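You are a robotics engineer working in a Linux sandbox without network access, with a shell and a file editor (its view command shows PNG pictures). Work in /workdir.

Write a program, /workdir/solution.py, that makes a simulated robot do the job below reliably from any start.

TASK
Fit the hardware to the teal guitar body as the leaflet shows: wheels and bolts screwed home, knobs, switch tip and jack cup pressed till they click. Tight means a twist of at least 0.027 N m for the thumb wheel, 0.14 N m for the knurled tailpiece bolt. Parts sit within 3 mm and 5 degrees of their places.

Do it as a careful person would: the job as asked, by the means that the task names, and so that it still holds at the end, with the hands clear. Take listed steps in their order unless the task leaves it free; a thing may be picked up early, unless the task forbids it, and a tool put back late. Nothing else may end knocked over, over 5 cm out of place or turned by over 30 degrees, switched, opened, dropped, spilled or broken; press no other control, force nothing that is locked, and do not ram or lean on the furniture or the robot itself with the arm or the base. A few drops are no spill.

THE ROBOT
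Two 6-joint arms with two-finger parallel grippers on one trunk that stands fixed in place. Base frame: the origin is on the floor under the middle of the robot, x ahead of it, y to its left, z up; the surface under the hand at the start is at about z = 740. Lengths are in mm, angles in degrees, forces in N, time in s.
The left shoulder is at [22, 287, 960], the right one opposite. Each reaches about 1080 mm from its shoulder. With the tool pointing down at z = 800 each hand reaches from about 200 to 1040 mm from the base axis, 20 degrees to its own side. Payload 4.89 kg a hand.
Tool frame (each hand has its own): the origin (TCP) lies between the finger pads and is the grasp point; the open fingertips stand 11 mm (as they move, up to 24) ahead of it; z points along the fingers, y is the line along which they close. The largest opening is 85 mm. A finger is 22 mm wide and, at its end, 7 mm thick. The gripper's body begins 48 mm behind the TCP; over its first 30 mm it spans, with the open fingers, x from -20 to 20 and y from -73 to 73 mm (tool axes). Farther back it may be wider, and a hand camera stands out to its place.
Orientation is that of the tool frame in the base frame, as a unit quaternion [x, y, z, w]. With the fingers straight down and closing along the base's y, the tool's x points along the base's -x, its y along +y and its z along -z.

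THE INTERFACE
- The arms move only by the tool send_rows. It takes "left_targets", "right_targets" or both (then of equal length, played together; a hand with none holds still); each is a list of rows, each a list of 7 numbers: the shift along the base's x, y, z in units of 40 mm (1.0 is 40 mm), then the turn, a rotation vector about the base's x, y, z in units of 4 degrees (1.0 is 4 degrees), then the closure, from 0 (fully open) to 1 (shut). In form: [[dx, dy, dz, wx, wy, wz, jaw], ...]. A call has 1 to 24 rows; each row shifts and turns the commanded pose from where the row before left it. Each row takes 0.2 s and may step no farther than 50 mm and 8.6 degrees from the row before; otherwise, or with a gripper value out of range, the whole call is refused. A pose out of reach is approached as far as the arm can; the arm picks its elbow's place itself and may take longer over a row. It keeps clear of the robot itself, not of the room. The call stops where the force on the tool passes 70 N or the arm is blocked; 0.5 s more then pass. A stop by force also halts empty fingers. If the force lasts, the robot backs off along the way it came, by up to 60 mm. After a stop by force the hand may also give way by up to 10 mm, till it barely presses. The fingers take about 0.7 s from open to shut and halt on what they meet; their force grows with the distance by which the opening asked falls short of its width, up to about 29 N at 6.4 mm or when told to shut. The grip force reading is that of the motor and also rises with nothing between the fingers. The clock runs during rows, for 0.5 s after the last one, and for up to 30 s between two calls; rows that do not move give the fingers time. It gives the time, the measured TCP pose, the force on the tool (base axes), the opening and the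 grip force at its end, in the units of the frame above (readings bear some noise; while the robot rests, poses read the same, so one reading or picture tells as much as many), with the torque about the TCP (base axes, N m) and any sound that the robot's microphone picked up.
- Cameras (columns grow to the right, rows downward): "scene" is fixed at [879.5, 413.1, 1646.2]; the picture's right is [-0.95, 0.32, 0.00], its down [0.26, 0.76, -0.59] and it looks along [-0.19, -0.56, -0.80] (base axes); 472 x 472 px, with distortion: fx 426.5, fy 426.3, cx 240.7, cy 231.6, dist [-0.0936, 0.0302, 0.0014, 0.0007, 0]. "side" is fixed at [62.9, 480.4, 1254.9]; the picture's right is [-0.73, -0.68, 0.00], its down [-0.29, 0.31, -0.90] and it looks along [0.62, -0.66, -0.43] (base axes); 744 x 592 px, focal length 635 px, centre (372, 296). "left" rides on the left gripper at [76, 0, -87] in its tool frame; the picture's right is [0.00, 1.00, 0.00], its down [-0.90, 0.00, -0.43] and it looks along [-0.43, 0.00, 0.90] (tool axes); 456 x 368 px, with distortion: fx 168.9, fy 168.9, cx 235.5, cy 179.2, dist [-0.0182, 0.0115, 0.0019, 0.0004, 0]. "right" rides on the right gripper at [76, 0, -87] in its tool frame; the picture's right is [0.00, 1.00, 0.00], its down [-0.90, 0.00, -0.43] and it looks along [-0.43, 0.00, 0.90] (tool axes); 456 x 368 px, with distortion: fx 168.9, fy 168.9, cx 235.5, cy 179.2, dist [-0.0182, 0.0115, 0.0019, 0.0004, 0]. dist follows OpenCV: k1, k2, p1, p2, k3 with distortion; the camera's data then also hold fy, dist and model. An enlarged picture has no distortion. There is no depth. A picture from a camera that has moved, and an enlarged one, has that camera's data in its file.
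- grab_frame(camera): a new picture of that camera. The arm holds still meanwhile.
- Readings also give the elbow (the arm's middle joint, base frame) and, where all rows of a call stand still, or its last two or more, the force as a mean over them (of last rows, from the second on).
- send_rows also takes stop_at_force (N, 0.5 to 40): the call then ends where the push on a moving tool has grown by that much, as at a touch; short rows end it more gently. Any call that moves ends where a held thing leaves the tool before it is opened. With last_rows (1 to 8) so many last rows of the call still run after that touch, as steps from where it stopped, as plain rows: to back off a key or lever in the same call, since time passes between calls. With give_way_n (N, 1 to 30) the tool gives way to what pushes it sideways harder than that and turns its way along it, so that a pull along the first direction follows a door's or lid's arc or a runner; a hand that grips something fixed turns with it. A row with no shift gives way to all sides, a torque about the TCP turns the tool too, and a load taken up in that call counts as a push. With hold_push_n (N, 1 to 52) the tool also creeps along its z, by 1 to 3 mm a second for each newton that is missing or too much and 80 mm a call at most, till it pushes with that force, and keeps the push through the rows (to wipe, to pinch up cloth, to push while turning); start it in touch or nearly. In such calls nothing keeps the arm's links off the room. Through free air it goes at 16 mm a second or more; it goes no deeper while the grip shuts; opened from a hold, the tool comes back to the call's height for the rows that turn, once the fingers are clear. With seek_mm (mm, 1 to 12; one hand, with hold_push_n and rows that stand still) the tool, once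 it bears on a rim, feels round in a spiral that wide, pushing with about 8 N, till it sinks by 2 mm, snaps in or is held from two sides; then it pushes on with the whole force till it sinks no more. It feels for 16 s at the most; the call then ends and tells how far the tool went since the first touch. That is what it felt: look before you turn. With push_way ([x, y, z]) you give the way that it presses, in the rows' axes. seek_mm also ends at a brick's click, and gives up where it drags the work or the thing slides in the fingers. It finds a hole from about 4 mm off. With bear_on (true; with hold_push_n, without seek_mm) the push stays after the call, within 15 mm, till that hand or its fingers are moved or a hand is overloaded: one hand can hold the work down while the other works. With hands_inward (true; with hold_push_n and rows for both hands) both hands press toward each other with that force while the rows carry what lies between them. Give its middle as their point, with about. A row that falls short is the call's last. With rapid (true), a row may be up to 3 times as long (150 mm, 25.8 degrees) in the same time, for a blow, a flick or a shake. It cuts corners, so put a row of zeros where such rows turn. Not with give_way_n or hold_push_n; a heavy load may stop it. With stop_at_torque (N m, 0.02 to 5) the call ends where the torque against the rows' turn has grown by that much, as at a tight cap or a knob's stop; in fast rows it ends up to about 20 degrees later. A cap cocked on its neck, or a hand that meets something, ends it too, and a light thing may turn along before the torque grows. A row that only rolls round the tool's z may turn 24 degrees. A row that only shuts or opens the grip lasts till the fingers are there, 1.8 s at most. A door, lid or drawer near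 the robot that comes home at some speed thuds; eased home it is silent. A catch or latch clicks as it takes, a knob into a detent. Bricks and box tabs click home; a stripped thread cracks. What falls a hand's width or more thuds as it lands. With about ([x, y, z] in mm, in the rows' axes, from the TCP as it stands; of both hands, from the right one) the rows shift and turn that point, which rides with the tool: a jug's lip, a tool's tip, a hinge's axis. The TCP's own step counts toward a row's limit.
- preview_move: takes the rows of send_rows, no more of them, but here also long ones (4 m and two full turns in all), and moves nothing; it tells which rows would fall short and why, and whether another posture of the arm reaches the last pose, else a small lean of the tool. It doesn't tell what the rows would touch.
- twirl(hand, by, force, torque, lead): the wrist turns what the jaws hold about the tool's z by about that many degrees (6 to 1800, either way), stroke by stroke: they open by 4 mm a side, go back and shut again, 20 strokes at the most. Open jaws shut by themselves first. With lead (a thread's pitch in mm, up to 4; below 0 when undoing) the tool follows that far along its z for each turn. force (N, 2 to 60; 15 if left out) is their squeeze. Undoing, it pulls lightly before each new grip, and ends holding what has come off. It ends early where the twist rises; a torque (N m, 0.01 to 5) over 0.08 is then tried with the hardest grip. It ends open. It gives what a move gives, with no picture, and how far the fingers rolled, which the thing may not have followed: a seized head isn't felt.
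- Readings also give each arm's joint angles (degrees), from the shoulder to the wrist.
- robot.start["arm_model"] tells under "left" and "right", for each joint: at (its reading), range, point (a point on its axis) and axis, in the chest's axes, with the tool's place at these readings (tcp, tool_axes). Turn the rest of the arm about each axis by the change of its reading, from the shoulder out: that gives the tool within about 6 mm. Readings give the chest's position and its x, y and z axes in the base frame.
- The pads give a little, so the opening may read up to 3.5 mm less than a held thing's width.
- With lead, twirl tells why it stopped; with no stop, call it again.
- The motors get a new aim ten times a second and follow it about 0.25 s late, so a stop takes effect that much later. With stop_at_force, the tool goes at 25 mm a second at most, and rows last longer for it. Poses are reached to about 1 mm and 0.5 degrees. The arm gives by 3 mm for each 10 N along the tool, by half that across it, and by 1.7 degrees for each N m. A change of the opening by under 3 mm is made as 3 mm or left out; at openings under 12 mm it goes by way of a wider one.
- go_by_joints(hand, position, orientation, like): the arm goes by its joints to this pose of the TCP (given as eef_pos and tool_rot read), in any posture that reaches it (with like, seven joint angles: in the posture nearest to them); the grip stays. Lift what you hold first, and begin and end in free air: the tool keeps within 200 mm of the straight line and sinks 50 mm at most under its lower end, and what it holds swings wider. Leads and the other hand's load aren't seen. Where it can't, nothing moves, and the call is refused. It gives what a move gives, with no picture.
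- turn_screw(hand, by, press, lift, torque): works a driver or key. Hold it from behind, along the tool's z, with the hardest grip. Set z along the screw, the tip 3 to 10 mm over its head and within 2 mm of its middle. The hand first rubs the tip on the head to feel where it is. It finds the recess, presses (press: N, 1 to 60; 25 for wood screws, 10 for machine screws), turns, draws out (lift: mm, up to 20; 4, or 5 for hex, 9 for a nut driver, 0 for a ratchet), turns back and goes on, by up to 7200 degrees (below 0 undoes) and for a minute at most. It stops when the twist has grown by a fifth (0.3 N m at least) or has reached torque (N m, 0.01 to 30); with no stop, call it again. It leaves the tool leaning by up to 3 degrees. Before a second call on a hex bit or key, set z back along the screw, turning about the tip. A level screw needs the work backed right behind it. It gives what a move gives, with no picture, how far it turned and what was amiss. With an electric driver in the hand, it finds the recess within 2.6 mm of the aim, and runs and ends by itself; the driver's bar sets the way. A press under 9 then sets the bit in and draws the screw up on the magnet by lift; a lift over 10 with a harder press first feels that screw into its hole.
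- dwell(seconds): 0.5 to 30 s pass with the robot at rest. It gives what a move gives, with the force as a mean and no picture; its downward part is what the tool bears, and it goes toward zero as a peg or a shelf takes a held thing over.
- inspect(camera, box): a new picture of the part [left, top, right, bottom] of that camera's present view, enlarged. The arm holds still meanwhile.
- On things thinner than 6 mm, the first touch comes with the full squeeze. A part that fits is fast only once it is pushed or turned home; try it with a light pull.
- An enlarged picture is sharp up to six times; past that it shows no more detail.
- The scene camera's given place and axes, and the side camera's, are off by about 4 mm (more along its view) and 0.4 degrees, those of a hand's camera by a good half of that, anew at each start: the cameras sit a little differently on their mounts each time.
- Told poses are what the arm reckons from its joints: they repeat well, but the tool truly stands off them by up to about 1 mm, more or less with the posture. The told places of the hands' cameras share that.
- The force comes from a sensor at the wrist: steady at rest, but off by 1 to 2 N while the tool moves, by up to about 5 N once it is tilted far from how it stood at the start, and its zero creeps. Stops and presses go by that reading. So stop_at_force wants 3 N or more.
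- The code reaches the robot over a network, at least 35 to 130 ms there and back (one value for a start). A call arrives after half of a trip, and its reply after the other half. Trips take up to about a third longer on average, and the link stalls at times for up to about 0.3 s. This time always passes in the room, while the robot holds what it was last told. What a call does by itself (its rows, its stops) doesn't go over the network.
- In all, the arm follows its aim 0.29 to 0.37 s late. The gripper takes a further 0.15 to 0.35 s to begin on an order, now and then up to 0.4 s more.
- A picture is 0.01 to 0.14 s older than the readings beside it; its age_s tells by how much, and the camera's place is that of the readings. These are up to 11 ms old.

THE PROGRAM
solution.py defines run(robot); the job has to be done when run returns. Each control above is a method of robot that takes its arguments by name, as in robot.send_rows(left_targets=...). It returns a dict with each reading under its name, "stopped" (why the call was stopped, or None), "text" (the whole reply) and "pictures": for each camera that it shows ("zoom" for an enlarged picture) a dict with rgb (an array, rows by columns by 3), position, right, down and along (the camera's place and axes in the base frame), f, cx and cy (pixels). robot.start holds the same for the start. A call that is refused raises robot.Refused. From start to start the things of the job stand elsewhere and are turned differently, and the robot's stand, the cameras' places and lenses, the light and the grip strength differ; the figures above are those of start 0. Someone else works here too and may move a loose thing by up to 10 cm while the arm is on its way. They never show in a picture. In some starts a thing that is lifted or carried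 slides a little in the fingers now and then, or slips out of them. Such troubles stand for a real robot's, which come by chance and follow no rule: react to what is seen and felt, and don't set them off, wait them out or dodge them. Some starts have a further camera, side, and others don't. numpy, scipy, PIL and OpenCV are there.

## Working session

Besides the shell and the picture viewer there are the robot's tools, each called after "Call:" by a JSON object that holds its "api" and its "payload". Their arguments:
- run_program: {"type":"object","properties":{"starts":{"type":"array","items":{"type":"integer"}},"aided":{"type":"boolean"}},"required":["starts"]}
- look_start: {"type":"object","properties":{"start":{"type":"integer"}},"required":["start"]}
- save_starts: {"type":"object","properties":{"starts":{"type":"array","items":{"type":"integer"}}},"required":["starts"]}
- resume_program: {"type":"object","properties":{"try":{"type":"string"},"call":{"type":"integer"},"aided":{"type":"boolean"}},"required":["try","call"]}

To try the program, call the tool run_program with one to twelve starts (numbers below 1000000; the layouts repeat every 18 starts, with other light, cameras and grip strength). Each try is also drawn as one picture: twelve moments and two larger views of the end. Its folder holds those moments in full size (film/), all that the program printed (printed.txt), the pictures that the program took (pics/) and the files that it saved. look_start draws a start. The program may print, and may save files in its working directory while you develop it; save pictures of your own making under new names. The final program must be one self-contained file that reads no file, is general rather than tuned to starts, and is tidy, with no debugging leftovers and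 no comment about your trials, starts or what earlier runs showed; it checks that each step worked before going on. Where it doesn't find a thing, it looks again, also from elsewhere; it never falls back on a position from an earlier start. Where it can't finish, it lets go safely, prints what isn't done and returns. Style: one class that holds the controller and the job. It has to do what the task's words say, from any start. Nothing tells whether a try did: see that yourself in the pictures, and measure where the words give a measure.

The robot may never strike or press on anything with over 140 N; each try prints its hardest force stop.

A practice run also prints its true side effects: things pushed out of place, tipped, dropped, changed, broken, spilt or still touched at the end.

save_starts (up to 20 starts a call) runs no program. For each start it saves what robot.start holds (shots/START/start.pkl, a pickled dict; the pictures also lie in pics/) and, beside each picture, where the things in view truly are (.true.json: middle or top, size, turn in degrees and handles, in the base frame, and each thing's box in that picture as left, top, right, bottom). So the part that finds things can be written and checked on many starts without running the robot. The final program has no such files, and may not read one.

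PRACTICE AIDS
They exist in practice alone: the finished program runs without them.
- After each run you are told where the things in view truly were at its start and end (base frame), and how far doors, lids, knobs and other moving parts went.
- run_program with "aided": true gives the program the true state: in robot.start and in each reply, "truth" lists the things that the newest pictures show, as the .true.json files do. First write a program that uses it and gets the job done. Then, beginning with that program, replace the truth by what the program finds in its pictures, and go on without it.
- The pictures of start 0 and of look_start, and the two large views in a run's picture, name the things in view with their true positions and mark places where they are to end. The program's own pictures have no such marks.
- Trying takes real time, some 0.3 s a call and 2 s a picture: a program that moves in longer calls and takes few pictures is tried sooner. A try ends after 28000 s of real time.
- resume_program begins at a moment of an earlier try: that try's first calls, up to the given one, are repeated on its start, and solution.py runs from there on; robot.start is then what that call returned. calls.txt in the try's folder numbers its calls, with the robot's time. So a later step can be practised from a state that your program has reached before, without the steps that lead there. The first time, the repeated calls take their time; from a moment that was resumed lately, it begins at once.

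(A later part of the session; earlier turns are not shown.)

View /workdir/tmp/a.png

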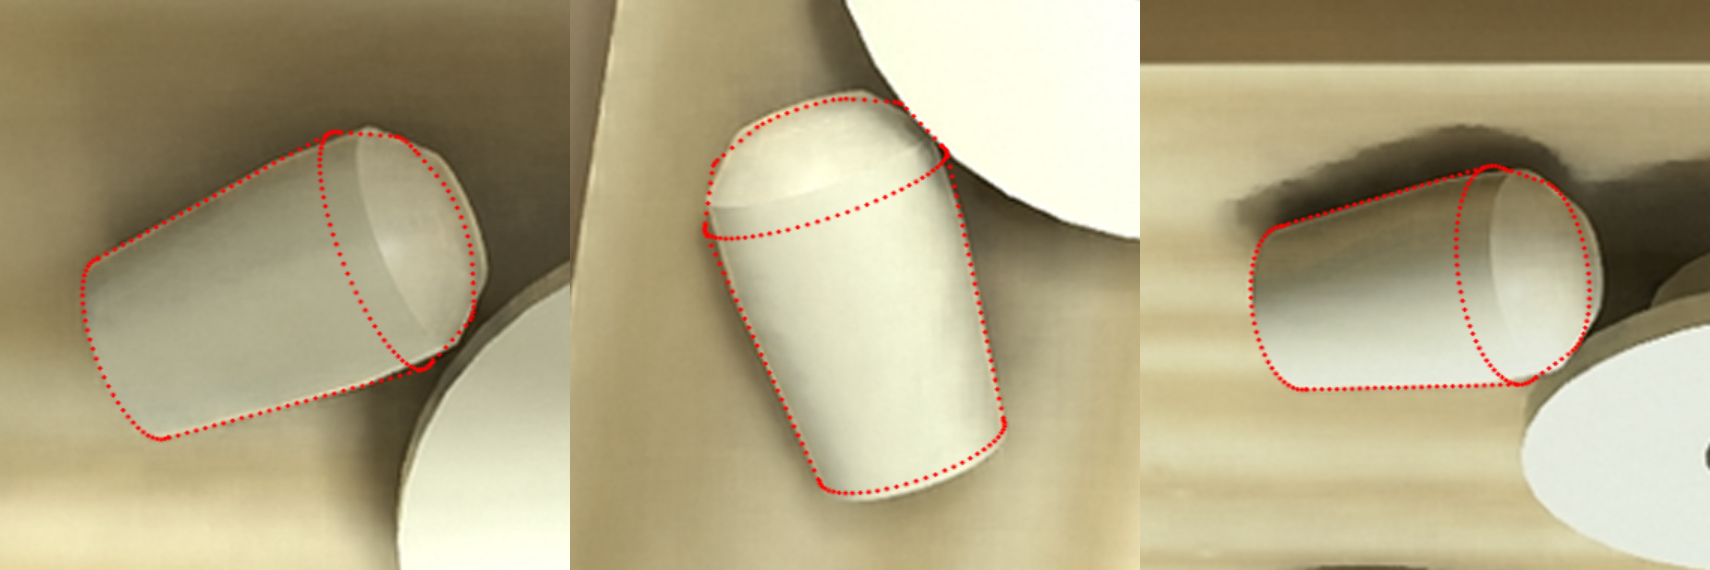

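```bash
cd /workdir; ls; ls src tmp runs; cat src/10_geometry.py src/20_shapes.py
```

```text
pics
runs
shots
solution.py
src
start0
tmp
runs:
002_start0
003_start0
004_start6
005_start0
006_start0
006_start2
007_start4

src:
10_geometry.py
20_shapes.py
25_models.py
30_vision.py

tmp:
a.png
b.png
base.py
cal0.py
cal1.py
cal2.py
cal3.py
cal4.py
fix2.pkl
fix4.pkl
fix4r0.pkl
fix4r1.pkl
lib.py
m1.png
m2.png
mont.py
sheet.py
truth18.txt
vis0.py
wall.py
"""Fits the hardware to the teal guitar body in the leaflet's order.

Lengths are mm and angles degrees. A pose is a 4 x 4 matrix in the base frame.
"""
import itertools
from types import SimpleNamespace

import cv2
import numpy as np
from scipy.optimize import least_squares
from scipy.spatial import ConvexHull
from scipy.spatial.transform import Rotation

UP = np.array([0.0, 0.0, 1.0])
inv = np.linalg.inv
norm = np.linalg.norm


# ---------------------------------------------------------------- geometry

def frame(place=(0, 0, 0), turn=(0, 0, 0)):
    """Pose from a place and a rotation vector."""
    pose = np.eye(4)
    pose[:3, :3] = cv2.Rodrigues(np.radians(np.asarray(turn, float)))[0]
    pose[:3, 3] = place
    return pose


def upright(place, yaw=0.0):
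    return frame(place, (0, 0, yaw))


def tool_pose(place, yaw=0.0, tilt=0.0):
    """Fingers down, closing level; a positive tilt lifts the hand's camera."""
    return upright(place, yaw) @ frame(turn=(0, 180 + tilt, 0))


def tool_angles(pose):
    """Yaw, tilt and sideways lean of a tool pose."""
    return Rotation.from_matrix(pose[:3, :3] @ np.diag([-1.0, 1.0, -1.0])).as_euler("ZYX", degrees=True)


def shifted(pose, shift):
    return frame(shift) @ pose


def raised(pose, height):
    return shifted(pose, UP * height)


def apply(pose, points):
    return np.asarray(points, float) @ pose[:3, :3].T + pose[:3, 3]


def turn_between(start, end):
    """Rotation vector, in base axes, that takes one pose's axes to another's."""
    return Rotation.from_matrix(end[:3, :3] @ start[:3, :3].T).as_rotvec(degrees=True)


def heading(vector):
    return np.degrees(np.arctan2(vector[1], vector[0]))


def lean(pose):
    return np.degrees(np.arccos(np.clip(pose[2, 2], -1, 1)))


def wrap(angle, period=360):
    return (angle + period / 2) % period - period / 2


def unit(vectors):
    return vectors / np.maximum(norm(vectors, axis=-1, keepdims=True), 1e-9)


def arm_chain(model, angles):
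    """Tool pose, joint points and joint axes, in the chest's axes, at these joint angles."""
    moved, points, axes = np.eye(4), [], []
    for point, axis, change in zip(model["point"], model["axis"], np.subtract(angles, model["at"])):
        points.append(apply(moved, point))
        axes.append(moved[:3, :3] @ axis)
        moved = moved @ frame(point, np.multiply(axis, change)) @ frame(np.negative(point))
    tool = frame(model["tcp"])
    tool[:3, :3] = np.transpose(model["tool_axes"])
    return moved @ tool, np.array(points), np.array(axes)


def arm_solve(model, target):
    """Joint angles and joint points for a tool pose in the chest's axes, or None."""
    angles = np.array(model["at"], float)
    low, high = np.transpose(model["range"])
    for _ in range(40):
        tool, points, axes = arm_chain(model, angles)
        error = np.r_[target[:3, 3] - tool[:3, 3], np.radians(turn_between(tool, target)) * 200]
        if norm(error) < 0.5:
            return angles, points
        jacobian = np.c_[np.cross(axes, tool[:3, 3] - points), axes * 200].T
        step = np.degrees(np.linalg.solve(jacobian.T @ jacobian + 30 * np.eye(len(angles)), jacobian.T @ error))
        angles = np.clip(angles + step * min(1, 30 / abs(step).max()), low, high)
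    return None


# ---------------------------------------------------------------- shapes

def outline(core, radius, spacing):
    """Points round a convex core (point, line or polygon) grown by a radius: (core points, normals)."""
    core = np.asarray(core, float)
    sides = np.roll(core, -1, axis=0) - core
    facing = np.arctan2(-sides[:, 0], sides[:, 1])
    bases, angles = [], []
    for k, corner in enumerate(core):
        sweep = (facing[k] - facing[k - 1]) % (2 * np.pi) or 2 * np.pi
        count = max(int(sweep * radius / spacing), int(sweep * 2.6)) if radius else 0
        angles += list(facing[k - 1] + sweep * (np.arange(count) + 0.5) / max(count, 1))
        bases += [corner] * count
        count = int(norm(sides[k]) / spacing)
        angles += [facing[k]] * count
        bases += [corner + sides[k] * (i + 0.5) / count for i in range(count)]
    return np.array(bases), np.c_[np.cos(angles), np.sin(angles)]


def ring(core, radius, height, spacing):
    """Points and tangents of a level outline."""
    bases, normals = outline(core, radius, spacing)
    level = np.zeros(len(bases))
    return np.c_[bases + radius * normals, level + height], np.c_[-normals[:, 1], normals[:, 0], level]


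def dot(x=0.0, y=0.0):
    return [(x, y)]


def box(half_x, half_y, x=0.0, y=0.0):
    return [(x + half_x, y + half_y), (x - half_x, y + half_y), (x - half_x, y - half_y), (x + half_x, y - half_y)]


def bar(half_length):
    return [(half_length, 0), (-half_length, 0)]


def hexagon(across, x=0.0, y=0.0):
    return [(x + across / 3 ** 0.5 * np.cos(a), y + across / 3 ** 0.5 * np.sin(a)) for a in np.arange(6) * np.pi / 3]


def hull(core, profile):
    """Half spaces of a convex solid."""
    around = np.exp(1j * np.arange(24) * np.pi / 12)
    points = [(x + r * a.real, y + r * a.imag, z) for x, y in core for r, z, *_ in profile for a in around]
    return np.unique(ConvexHull(points).equations.round(4), axis=0)


def shape(solids, marks=(), spacing=0.7):
    """A thing's model.

    solids: (core, profile), a profile being (radius, height, is a crease) from the bottom up;
    marks: (core, radius, height) of holes and spots on its level faces.
    A ring that is no crease shows only where one of the two faces that meet in it is turned away.
    """
    rings = [(*ring(core, r, z, spacing), np.array([[0, 1], [0, -1]])) for core, r, z in marks]
    for core, profile in solids:
        faces = [(0, -1)] + [(z1 - z0, r0 - r1) for (r0, z0, _), (r1, z1, _) in zip(profile, profile[1:])] + [(0, 1)]
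        for k, (r, z, crease) in enumerate(profile):
            rings.append((*ring(core, r, z, spacing), np.array([[0, 1], [0, -1]] if crease else faces[k:k + 2])))
    points, tangents = (np.vstack([entry[k] for entry in rings]) for k in (0, 1))
    slopes = np.concatenate([np.broadcast_to(faces, (len(found), 2, 2)) for found, _, faces in rings])
    normals = slopes[..., :1] * np.cross(tangents, UP)[:, None] + slopes[..., 1:] * UP
    return SimpleNamespace(solids=solids, spacing=spacing, hulls=[hull(*solid) for solid in solids],
                           points=points, tangents=tangents, normals=normals)


def hidden(points, eye, planes, slack):
    """Which points a convex solid, shrunk by slack, hides from the eye."""
    at_point = points @ planes[:, :3].T + planes[:, 3] + slack
    change = eye @ planes[:, :3].T + planes[:, 3] + slack - at_point
    crossing = -at_point / np.where(abs(change) < 1e-9, 1e-9, change)
    enter = np.where(change <= -1e-9, crossing, 0).max(axis=1)
    leave = np.where(change > -1e-9, crossing, 1).min(axis=1)
    return enter < leave


def visible_edges(model, eye):
    """Points and tangents of the model's edges and contours as seen from the eye (its own frame)."""
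    shows = np.einsum("nfk,nk->nf", model.normals, eye - model.points).prod(axis=1) < 0
    points, tangents = [model.points[shows]], [model.tangents[shows]]
    for core, profile in model.solids:
        for (r0, z0, _), (r1, z1, _) in zip(profile, profile[1:]):
            count = int(np.hypot(r1 - r0, z1 - z0) / model.spacing)
            if count < 2:
                continue
            for corner in np.asarray(core, float):
                to_eye = eye[:2] - corner
                cosine = (r0 + (r1 - r0) / (z1 - z0) * (eye[2] - z0)) / max(norm(to_eye), 1e-6)
                for side in (-1, 1) if abs(cosine) < 1 else ():
                    angle = np.arctan2(to_eye[1], to_eye[0]) + side * np.arccos(cosine)
                    normal = np.array([np.cos(angle), np.sin(angle)])
                    if corner @ normal >= max(np.dot(core, normal)) - 1e-6:
                        low, high = np.r_[corner + r0 * normal, z0], np.r_[corner + r1 * normal, z1]
                        points.append(low + np.outer((np.arange(count) + 0.5) / count, high - low))
                        tangents.append(np.tile(unit(high - low), (count, 1)))
    points, tangents = np.vstack(points), np.vstack(tangents)
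    seen = np.ones(len(points), bool)
    for planes in model.hulls:
        seen &= ~hidden(points, eye, planes, 0.05)
    return points[seen], tangents[seen]
```

```bash
cd /workdir; cat src/25_models.py src/30_vision.py; cat tmp/base.py tmp/lib.py
```

```text
COLOUR_WEIGHT = np.array([1.0, 1.5, 1.5])
EDGE_NOISE, EDGE_CLEAR = 0.5, 2.0

SHAPES = {
    "wheel": shape([(dot(), [(9.9, 0, 1), (9.9, 4.4, 0), (9.4, 5, 1)])], [(dot(), 2.3, 5)]),
    "bolt": shape([(dot(), [(3.9, 0, 1), (3.9, 22, 0)]), (dot(), [(9.9, 22, 1), (9.9, 30.2, 0), (9.2, 31, 1)])]),
    "knob": shape([(dot(), [(12.5, 0, 1), (12.5, 2, 0)]), (dot(), [(11.8, 2, 0), (11.2, 15.3, 0), (10.5, 16, 1)])]),
    "ring": shape([(dot(), [(17.5, 0, 1), (17.5, 2, 1)])], [(dot(), 6.2, 2)]),
    "tip": shape([(dot(), [(4.2, 0, 1), (6, 14, 0), (5.5, 16, 0), (3.5, 18, 1)])], [(dot(), 2, 0)]),
    "cup": shape([(dot(), [(9.3, 0, 1), (9.3, 15, 0)]), (dot(), [(14, 15, 1), (14, 17.3, 0), (13.3, 18, 1)])], [(dot(), 3.2, 22)]),
    "pickup": shape([(box(38.5, 13.5), [(4, 0, 1), (4, 27, 1), (3, 28, 0)])], [(dot(x), 2.3, 28) for x in np.arange(-25, 26, 10)], 1.5),
    "bridge": shape([(bar(37.5), [(6.5, 0, 1), (6.5, 10, 1)])], [(dot(x), 2.6, 10) for x in (-37, 37)], 1.0),
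    "tailpiece": shape([(bar(42), [(9, 0, 1), (9, 13, 1)])], [(dot(x), 4.6, 13) for x in (-41, 41)], 1.0),
}


# ---------------------------------------------------------------- vision

def make_view(rgb, pose, focal, centre, screens=()):
    """A picture with its camera; screens are the half spaces of solids that hide things in it."""
    lab = cv2.GaussianBlur(cv2.cvtColor(rgb.astype(np.float32) / 255, cv2.COLOR_RGB2Lab), (0, 0), 1.0)
    return SimpleNamespace(rgb=rgb, lab=lab, pose=pose, focal=focal, centre=np.array(centre), screens=screens,
                           size=np.array(rgb.shape[1::-1]), slopes=None)


def project(view, points):
    local = (np.asarray(points, float) - view.pose[:3, 3]) @ view.pose[:3, :3]
    return local[..., :2] / np.maximum(local[..., 2:], 1.0) * view.focal + view.centre


def on_plane(view, pixels, height):
    """Where the rays of these pixels meet a level plane."""
    flat = (np.asarray(pixels, float) - view.centre) / view.focal
    rays = np.concatenate([flat, np.ones(flat.shape[:-1] + (1,))], axis=-1) @ view.pose[:3, :3].T
    return view.pose[:3, 3] + rays * (height - view.pose[2, 3]) / rays[..., 2:]


def sample(image, pixels):
    return cv2.remap(image, pixels.astype(np.float32), None, cv2.INTER_LINEAR, borderMode=cv2.BORDER_REPLICATE)


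def in_sight(view, points):
    pixels = project(view, points)
    seen = np.all((pixels > 3) & (pixels < view.size - 4), axis=-1)
    for planes in view.screens:
        seen &= ~hidden(points, view.pose[:3, 3], planes, -0.6)
    return seen


def edges_in_view(view, model, pose):
    """The model's edge points that the view shows, with their pixels and their normals there."""
    local, tangents = visible_edges(model, apply(inv(pose), view.pose[:3, 3]))
    seen = in_sight(view, apply(pose, local))
    local, tangents = local[seen], tangents[seen]
    pixels = project(view, apply(pose, local))
    along = unit(project(view, apply(pose, local + 0.01 * tangents)) - pixels)
    return local, pixels, np.c_[along[:, 1], -along[:, 0]]


def match_edges(view, pixels, normals, reach):
    """For each edge point, the offset (px) along its normal to the picture's edge, and how clear that is."""
    steps = np.arange(-reach - 1, reach + 1.01, 0.5)
    line = pixels[:, None] + normals[:, None] * steps[None, :, None]
    along = normals[:, None, ::-1] * (-1.5, 1.5)
    before, middle, after = (sample(view.lab, line + k * along) for k in (-1, 0, 1))
    profile = (before + middle + after) / 3
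    slope = norm((profile[:, 2:] - profile[:, :-2]) * COLOUR_WEIGHT, axis=2)
    askew = norm((after - before) * COLOUR_WEIGHT, axis=2)[:, 2:-2] / 3
    left, peak, right, steps = slope[:, :-2], slope[:, 1:-1], slope[:, 2:], steps[2:-2]
    excess = np.maximum(peak - askew - EDGE_NOISE, 0)
    clarity = np.where((peak >= left) & (peak > right), excess / (excess + EDGE_CLEAR), 0)
    best = np.arange(len(pixels)), np.argmax(clarity * np.exp(-0.7 * (steps / reach) ** 2), axis=1)
    bend = np.minimum(left[best] - 2 * peak[best] + right[best], -1e-6)
    return steps[best[1]] + np.clip(0.25 * (left[best] - right[best]) / bend, -0.5, 0.5), clarity[best]


def support(views, model, pose):
    """How well the pictures bear out the model's edges at this pose, from 0 to 1."""
    scores = []
    for view in views:
        _, pixels, normals = edges_in_view(view, model, pose)
        if len(pixels):
            offsets, clarity = match_edges(view, pixels, normals, 2)
            scores += list(np.minimum(clarity * 1.5, 1) * np.exp(-0.5 * (offsets / 1.3) ** 2))
    return np.sum(scores) / max(len(scores), 15)


def refine(views, model, pose, spread, reaches=(6, 4, 3, 2, 2)):
    """Fits the model's edges to the pictures'. spread: the pose's play in its own six axes."""
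    start, change = pose, np.zeros(6)
    free = np.flatnonzero(spread)
    prior = np.diag(1 / np.asarray(spread, float)[free] ** 2)
    for reach in reaches:
        rows, offsets, clarity = [], [], []
        for view in views:
            local, pixels, normals = edges_in_view(view, model, pose)
            if len(local):
                nudged = [start @ frame(*(change + 0.01 * np.eye(6)[k]).reshape(2, 3)) for k in free]
                rows.append(np.transpose([((project(view, apply(other, local)) - pixels) * normals).sum(axis=1) * 100
                                          for other in nudged]))
                for collected, found in zip((offsets, clarity), match_edges(view, pixels, normals, reach)):
                    collected.append(found)
        if not rows:
            break
        rows, offsets, clarity = np.vstack(rows), np.concatenate(offsets), np.concatenate(clarity)
        step = np.zeros(len(free))
        for _ in range(5):
            weights = 0.3 * clarity / (1 + ((offsets - rows @ step) / (0.35 * reach)) ** 2) ** 2
            step = np.linalg.solve(rows.T * weights @ rows + prior, rows.T * weights @ offsets - prior @ change[free])
        change[free] += step
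        pose = start @ frame(*change.reshape(2, 3))
    return pose


def edge_maps(view):
    """Clarity of the picture's edges for each of twelve directions."""
    if view.slopes is None:
        across, down = (cv2.Sobel(view.lab, cv2.CV_32F, *order, scale=1 / 8) * COLOUR_WEIGHT.astype(np.float32)
                        for order in ((1, 0), (0, 1)))
        slopes = [norm(across * np.float32(np.cos(a)) + down * np.float32(np.sin(a)), axis=2)
                  for a in np.arange(12) * np.pi / 12]
        excess = [np.maximum(slopes[k] - 1.5 * slopes[k - 6] - EDGE_NOISE, 0) for k in range(12)]
        view.slopes = np.array([cv2.dilate(e / (e + EDGE_CLEAR), np.ones((2, 2))) for e in excess])
    return view.slopes


def scan(view, model, poses, radius, keep=4):
    """The most promising of these poses when slid by up to radius in their level plane."""
    maps, found = edge_maps(view), []
    for pose in poses:
        _, pixels, normals = edges_in_view(view, model, pose)
        if len(pixels) < 15:
            continue
        thin = slice(None, None, len(pixels) // 160 + 1)
        bins = np.round(np.arctan2(normals[thin, 1], normals[thin, 0]) * 12 / np.pi).astype(int) % 12
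        middle = project(view, pose[:3, 3])
        span = int(radius * view.focal / norm(pose[:3, 3] - view.pose[:3, 3])) + 1
        score = np.zeros((2 * span + 1, 2 * span + 1), np.float32)
        for k, (u, v) in zip(bins, np.round(pixels[thin]).astype(int)):
            top, left = max(span - v, 0), max(span - u, 0)
            patch = maps[k, max(v - span, 0):v + span + 1, max(u - span, 0):u + span + 1]
            score[top:top + patch.shape[0], left:left + patch.shape[1]] += patch
        for _ in range(keep):
            v, u = np.unravel_index(score.argmax(), score.shape)
            place = on_plane(view, middle + (u - span, v - span), pose[2, 3])
            found.append((score[v, u] / len(bins), shifted(pose, place - pose[:3, 3])))
            cv2.circle(score, (int(u), int(v)), 4, 0, -1)
    return [pose for _, pose in sorted(found, key=lambda pair: -pair[0])[:keep]]


def locate(views, model, poses, radius, spread, keep=4):
    """Best fit near the given poses, as (pose, support)."""
    fits = [refine(views, model, pose, spread) for pose in scan(views[0], model, poses, radius, keep)]
    return max(((pose, support(views, model, pose)) for pose in fits), key=lambda fit: fit[1], default=(poses[0], 0.0))
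import numpy as np, cv2, pickle, time
from scipy.spatial.transform import Rotation as R
DOWN=R.from_quat([0,1,0,0])
def yawed(a): return R.from_euler('z',a,degrees=True)*DOWN
class B:
    def __init__(s,robot):
        s.r=robot; s.st=robot.start; s.log=[]; s.jaw={'left':0,'right':0}
        s.truth=robot.start.get('truth')
    def pose(s,h): return np.array(s.st[h+'_eef_pos']),R.from_quat(s.st[h+'_tool_rot'])
    def goto(s,h,p,rot=None,jaw=None,step=40,**kw):
        p0,r0=s.pose(h)
        if rot is None: rot=r0
        if jaw is not None: s.jaw[h]=jaw
        d=np.array(p)-p0; w=(rot*r0.inv()).as_rotvec(degrees=True)
        n=int(max(np.ceil(np.linalg.norm(d)/step),np.ceil(np.linalg.norm(w)/8),1))
        row=list(d/n/40)+list(w/n/4)+[s.jaw[h]]
        while n>0:
            s.st=s.r.send_rows(**{h+'_targets':[row]*min(n,24)},**kw); n-=24
        s.show(h,p)
        return s.st
    def rows(s,h,rows,**kw):
        s.st=s.r.send_rows(**{h+'_targets':rows},**kw); s.show(h); return s.st
    def show(s,h,p=None):
        st=s.st
        print(f"t={st['time']} {h} aim={None if p is None else np.round(p,2)} pos={st[h+'_eef_pos']} q={st[h+'_tool_rot']} F={st[h+'_force']} T={st[h+'_torque']} w={st[h+'_width']} g={st[h+'_grasp_force']} stop={st['stopped']}")
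        extra=[l for l in st['text'].split('\n') if not l.startswith(('left','right','chest','time'))]
        if extra: print('    ',extra)
    def campose(s,h):
        p,r=s.pose(h); M=r.as_matrix()
        return p+M@[76,0,-87], M@np.array([[0,1,0],[-.903,0,-.43],[-.43,0,.903]]).T
    def zoom(s,h,pt,half,name=None):
        c,M=s.campose(h); v=M.T@(np.array(pt)-c); u=235.5+168.9*v[0]/v[2]; w=179.2+168.9*v[1]/v[2]
        k=max(168.9*half/v[2],31)
        r=s.r.inspect(camera=h,box=[max(u-k*1.22,0),max(w-k,0),min(u+k*1.22,456),min(w+k,368)])
        p=r['pictures']['zoom']
        s.log.append(dict(name=name,hand=h,pic=p,pos=s.st[h+'_eef_pos'],rot=s.st[h+'_tool_rot'],aim=np.array(pt),truth=r.get('truth')))
        return p
    def save(s): pickle.dump(s.log,open('log.pkl','wb'))
import glob,pickle,sys
for f in sorted(glob.glob('/workdir/src/[123]*.py')): exec(open(f).read())
np.set_printoptions(suppress=True,linewidth=200,precision=2)
def draw(view,model,pose,im=None,k=2,col=(255,0,0)):
    if im is None: im=cv2.resize(view.rgb,None,fx=k,fy=k,interpolation=cv2.INTER_CUBIC)
    _,px,_=edges_in_view(view,model,pose)
    for u,v in px: cv2.circle(im,(int(round(((u+.5)*k-.5)*16)),int(round(((v+.5)*k-.5)*16))),14,col,-1,cv2.LINE_AA,4)
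    return im
def sheet(ims,path,n=4):
    h=max(i.shape[0] for i in ims); w=max(i.shape[1] for i in ims)
    ims=[np.pad(i,((0,h-i.shape[0]),(0,w-i.shape[1]),(0,0))) for i in ims]
    while len(ims)%n: ims.append(np.zeros_like(ims[0]))
    cv2.imwrite(path,np.vstack([np.hstack(ims[k:k+n]) for k in range(0,len(ims),n)])[...,::-1])
def told(e,mode=0):
    p=e['pic']; T=np.eye(4); T[:3,:3]=Rotation.from_matrix(np.array([p['right'],p['down'],p['along']]).T).as_matrix()
    T[:3,3]=p['position'] if mode else e['pos']+T[:3,:3]@[0,-30.8,-110.7]; return T
def vw(e,fix,mode=0):
    p=e['pic']; return make_view(p['rgb'],told(e,mode)@fix,p['f'],(p['cx'],p['cy']))
def paramfit(views,build,x0,sig,pose,spread,reaches=(5,4,3,2,2,2)):
    """coordinate-free fit: model params x, pose, per-view pixel shift"""
    from scipy.spatial import cKDTree
    x=np.array(x0,float); sig=np.array(sig,float); sh=np.zeros((len(views),2)); free=np.flatnonzero(spread); c0=[v.centre.copy() for v in views]
    for reach in reaches:
        m=build(*x); ms=[build(*(x+.02*np.eye(len(x))[k])) for k in range(len(x))]; J=[];O=[];W=[]
        for i,v in enumerate(views):
            v.centre=c0[i]+sh[i]
            loc,px,n=edges_in_view(v,m,pose); o,c=match_edges(v,px,n,reach); cols=[]
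            for mk in ms:
                l2,p2,_=edges_in_view(v,mk,pose); d,j=cKDTree(l2).query(loc); g=((p2[j]-px)*n).sum(1)/.02; g[d>.1]=0; cols.append(g)
            for k in free: cols.append(((project(v,apply(pose@frame(*(.01*np.eye(6)[k]).reshape(2,3)),loc))-px)*n).sum(1)*100)
            S=np.zeros((len(px),2*len(views))); S[:,2*i:2*i+2]=n
            J.append(np.c_[np.array(cols).T,S]);O.append(o);W.append(c)
        J=np.vstack(J);O=np.concatenate(O);W=np.concatenate(W)
        P=np.diag(1/np.r_[sig,np.array(spread)[free],[.5]*sh.size]**2); cur=np.r_[x-x0,np.zeros(len(free)),sh.ravel()]; st=np.zeros(len(cur))
        for _ in range(5):
            w=.3*W/(1+((O-J@st)/(.35*reach))**2)**2; st=np.linalg.solve(J.T*w@J+P,J.T*w@O-P@cur)
        x+=st[:len(x)]; d=np.zeros(6); d[free]=st[len(x):len(x)+len(free)]; pose=pose@frame(*d.reshape(2,3)); sh+=st[len(x)+len(free):].reshape(-1,2)
    return x,pose,sh
```

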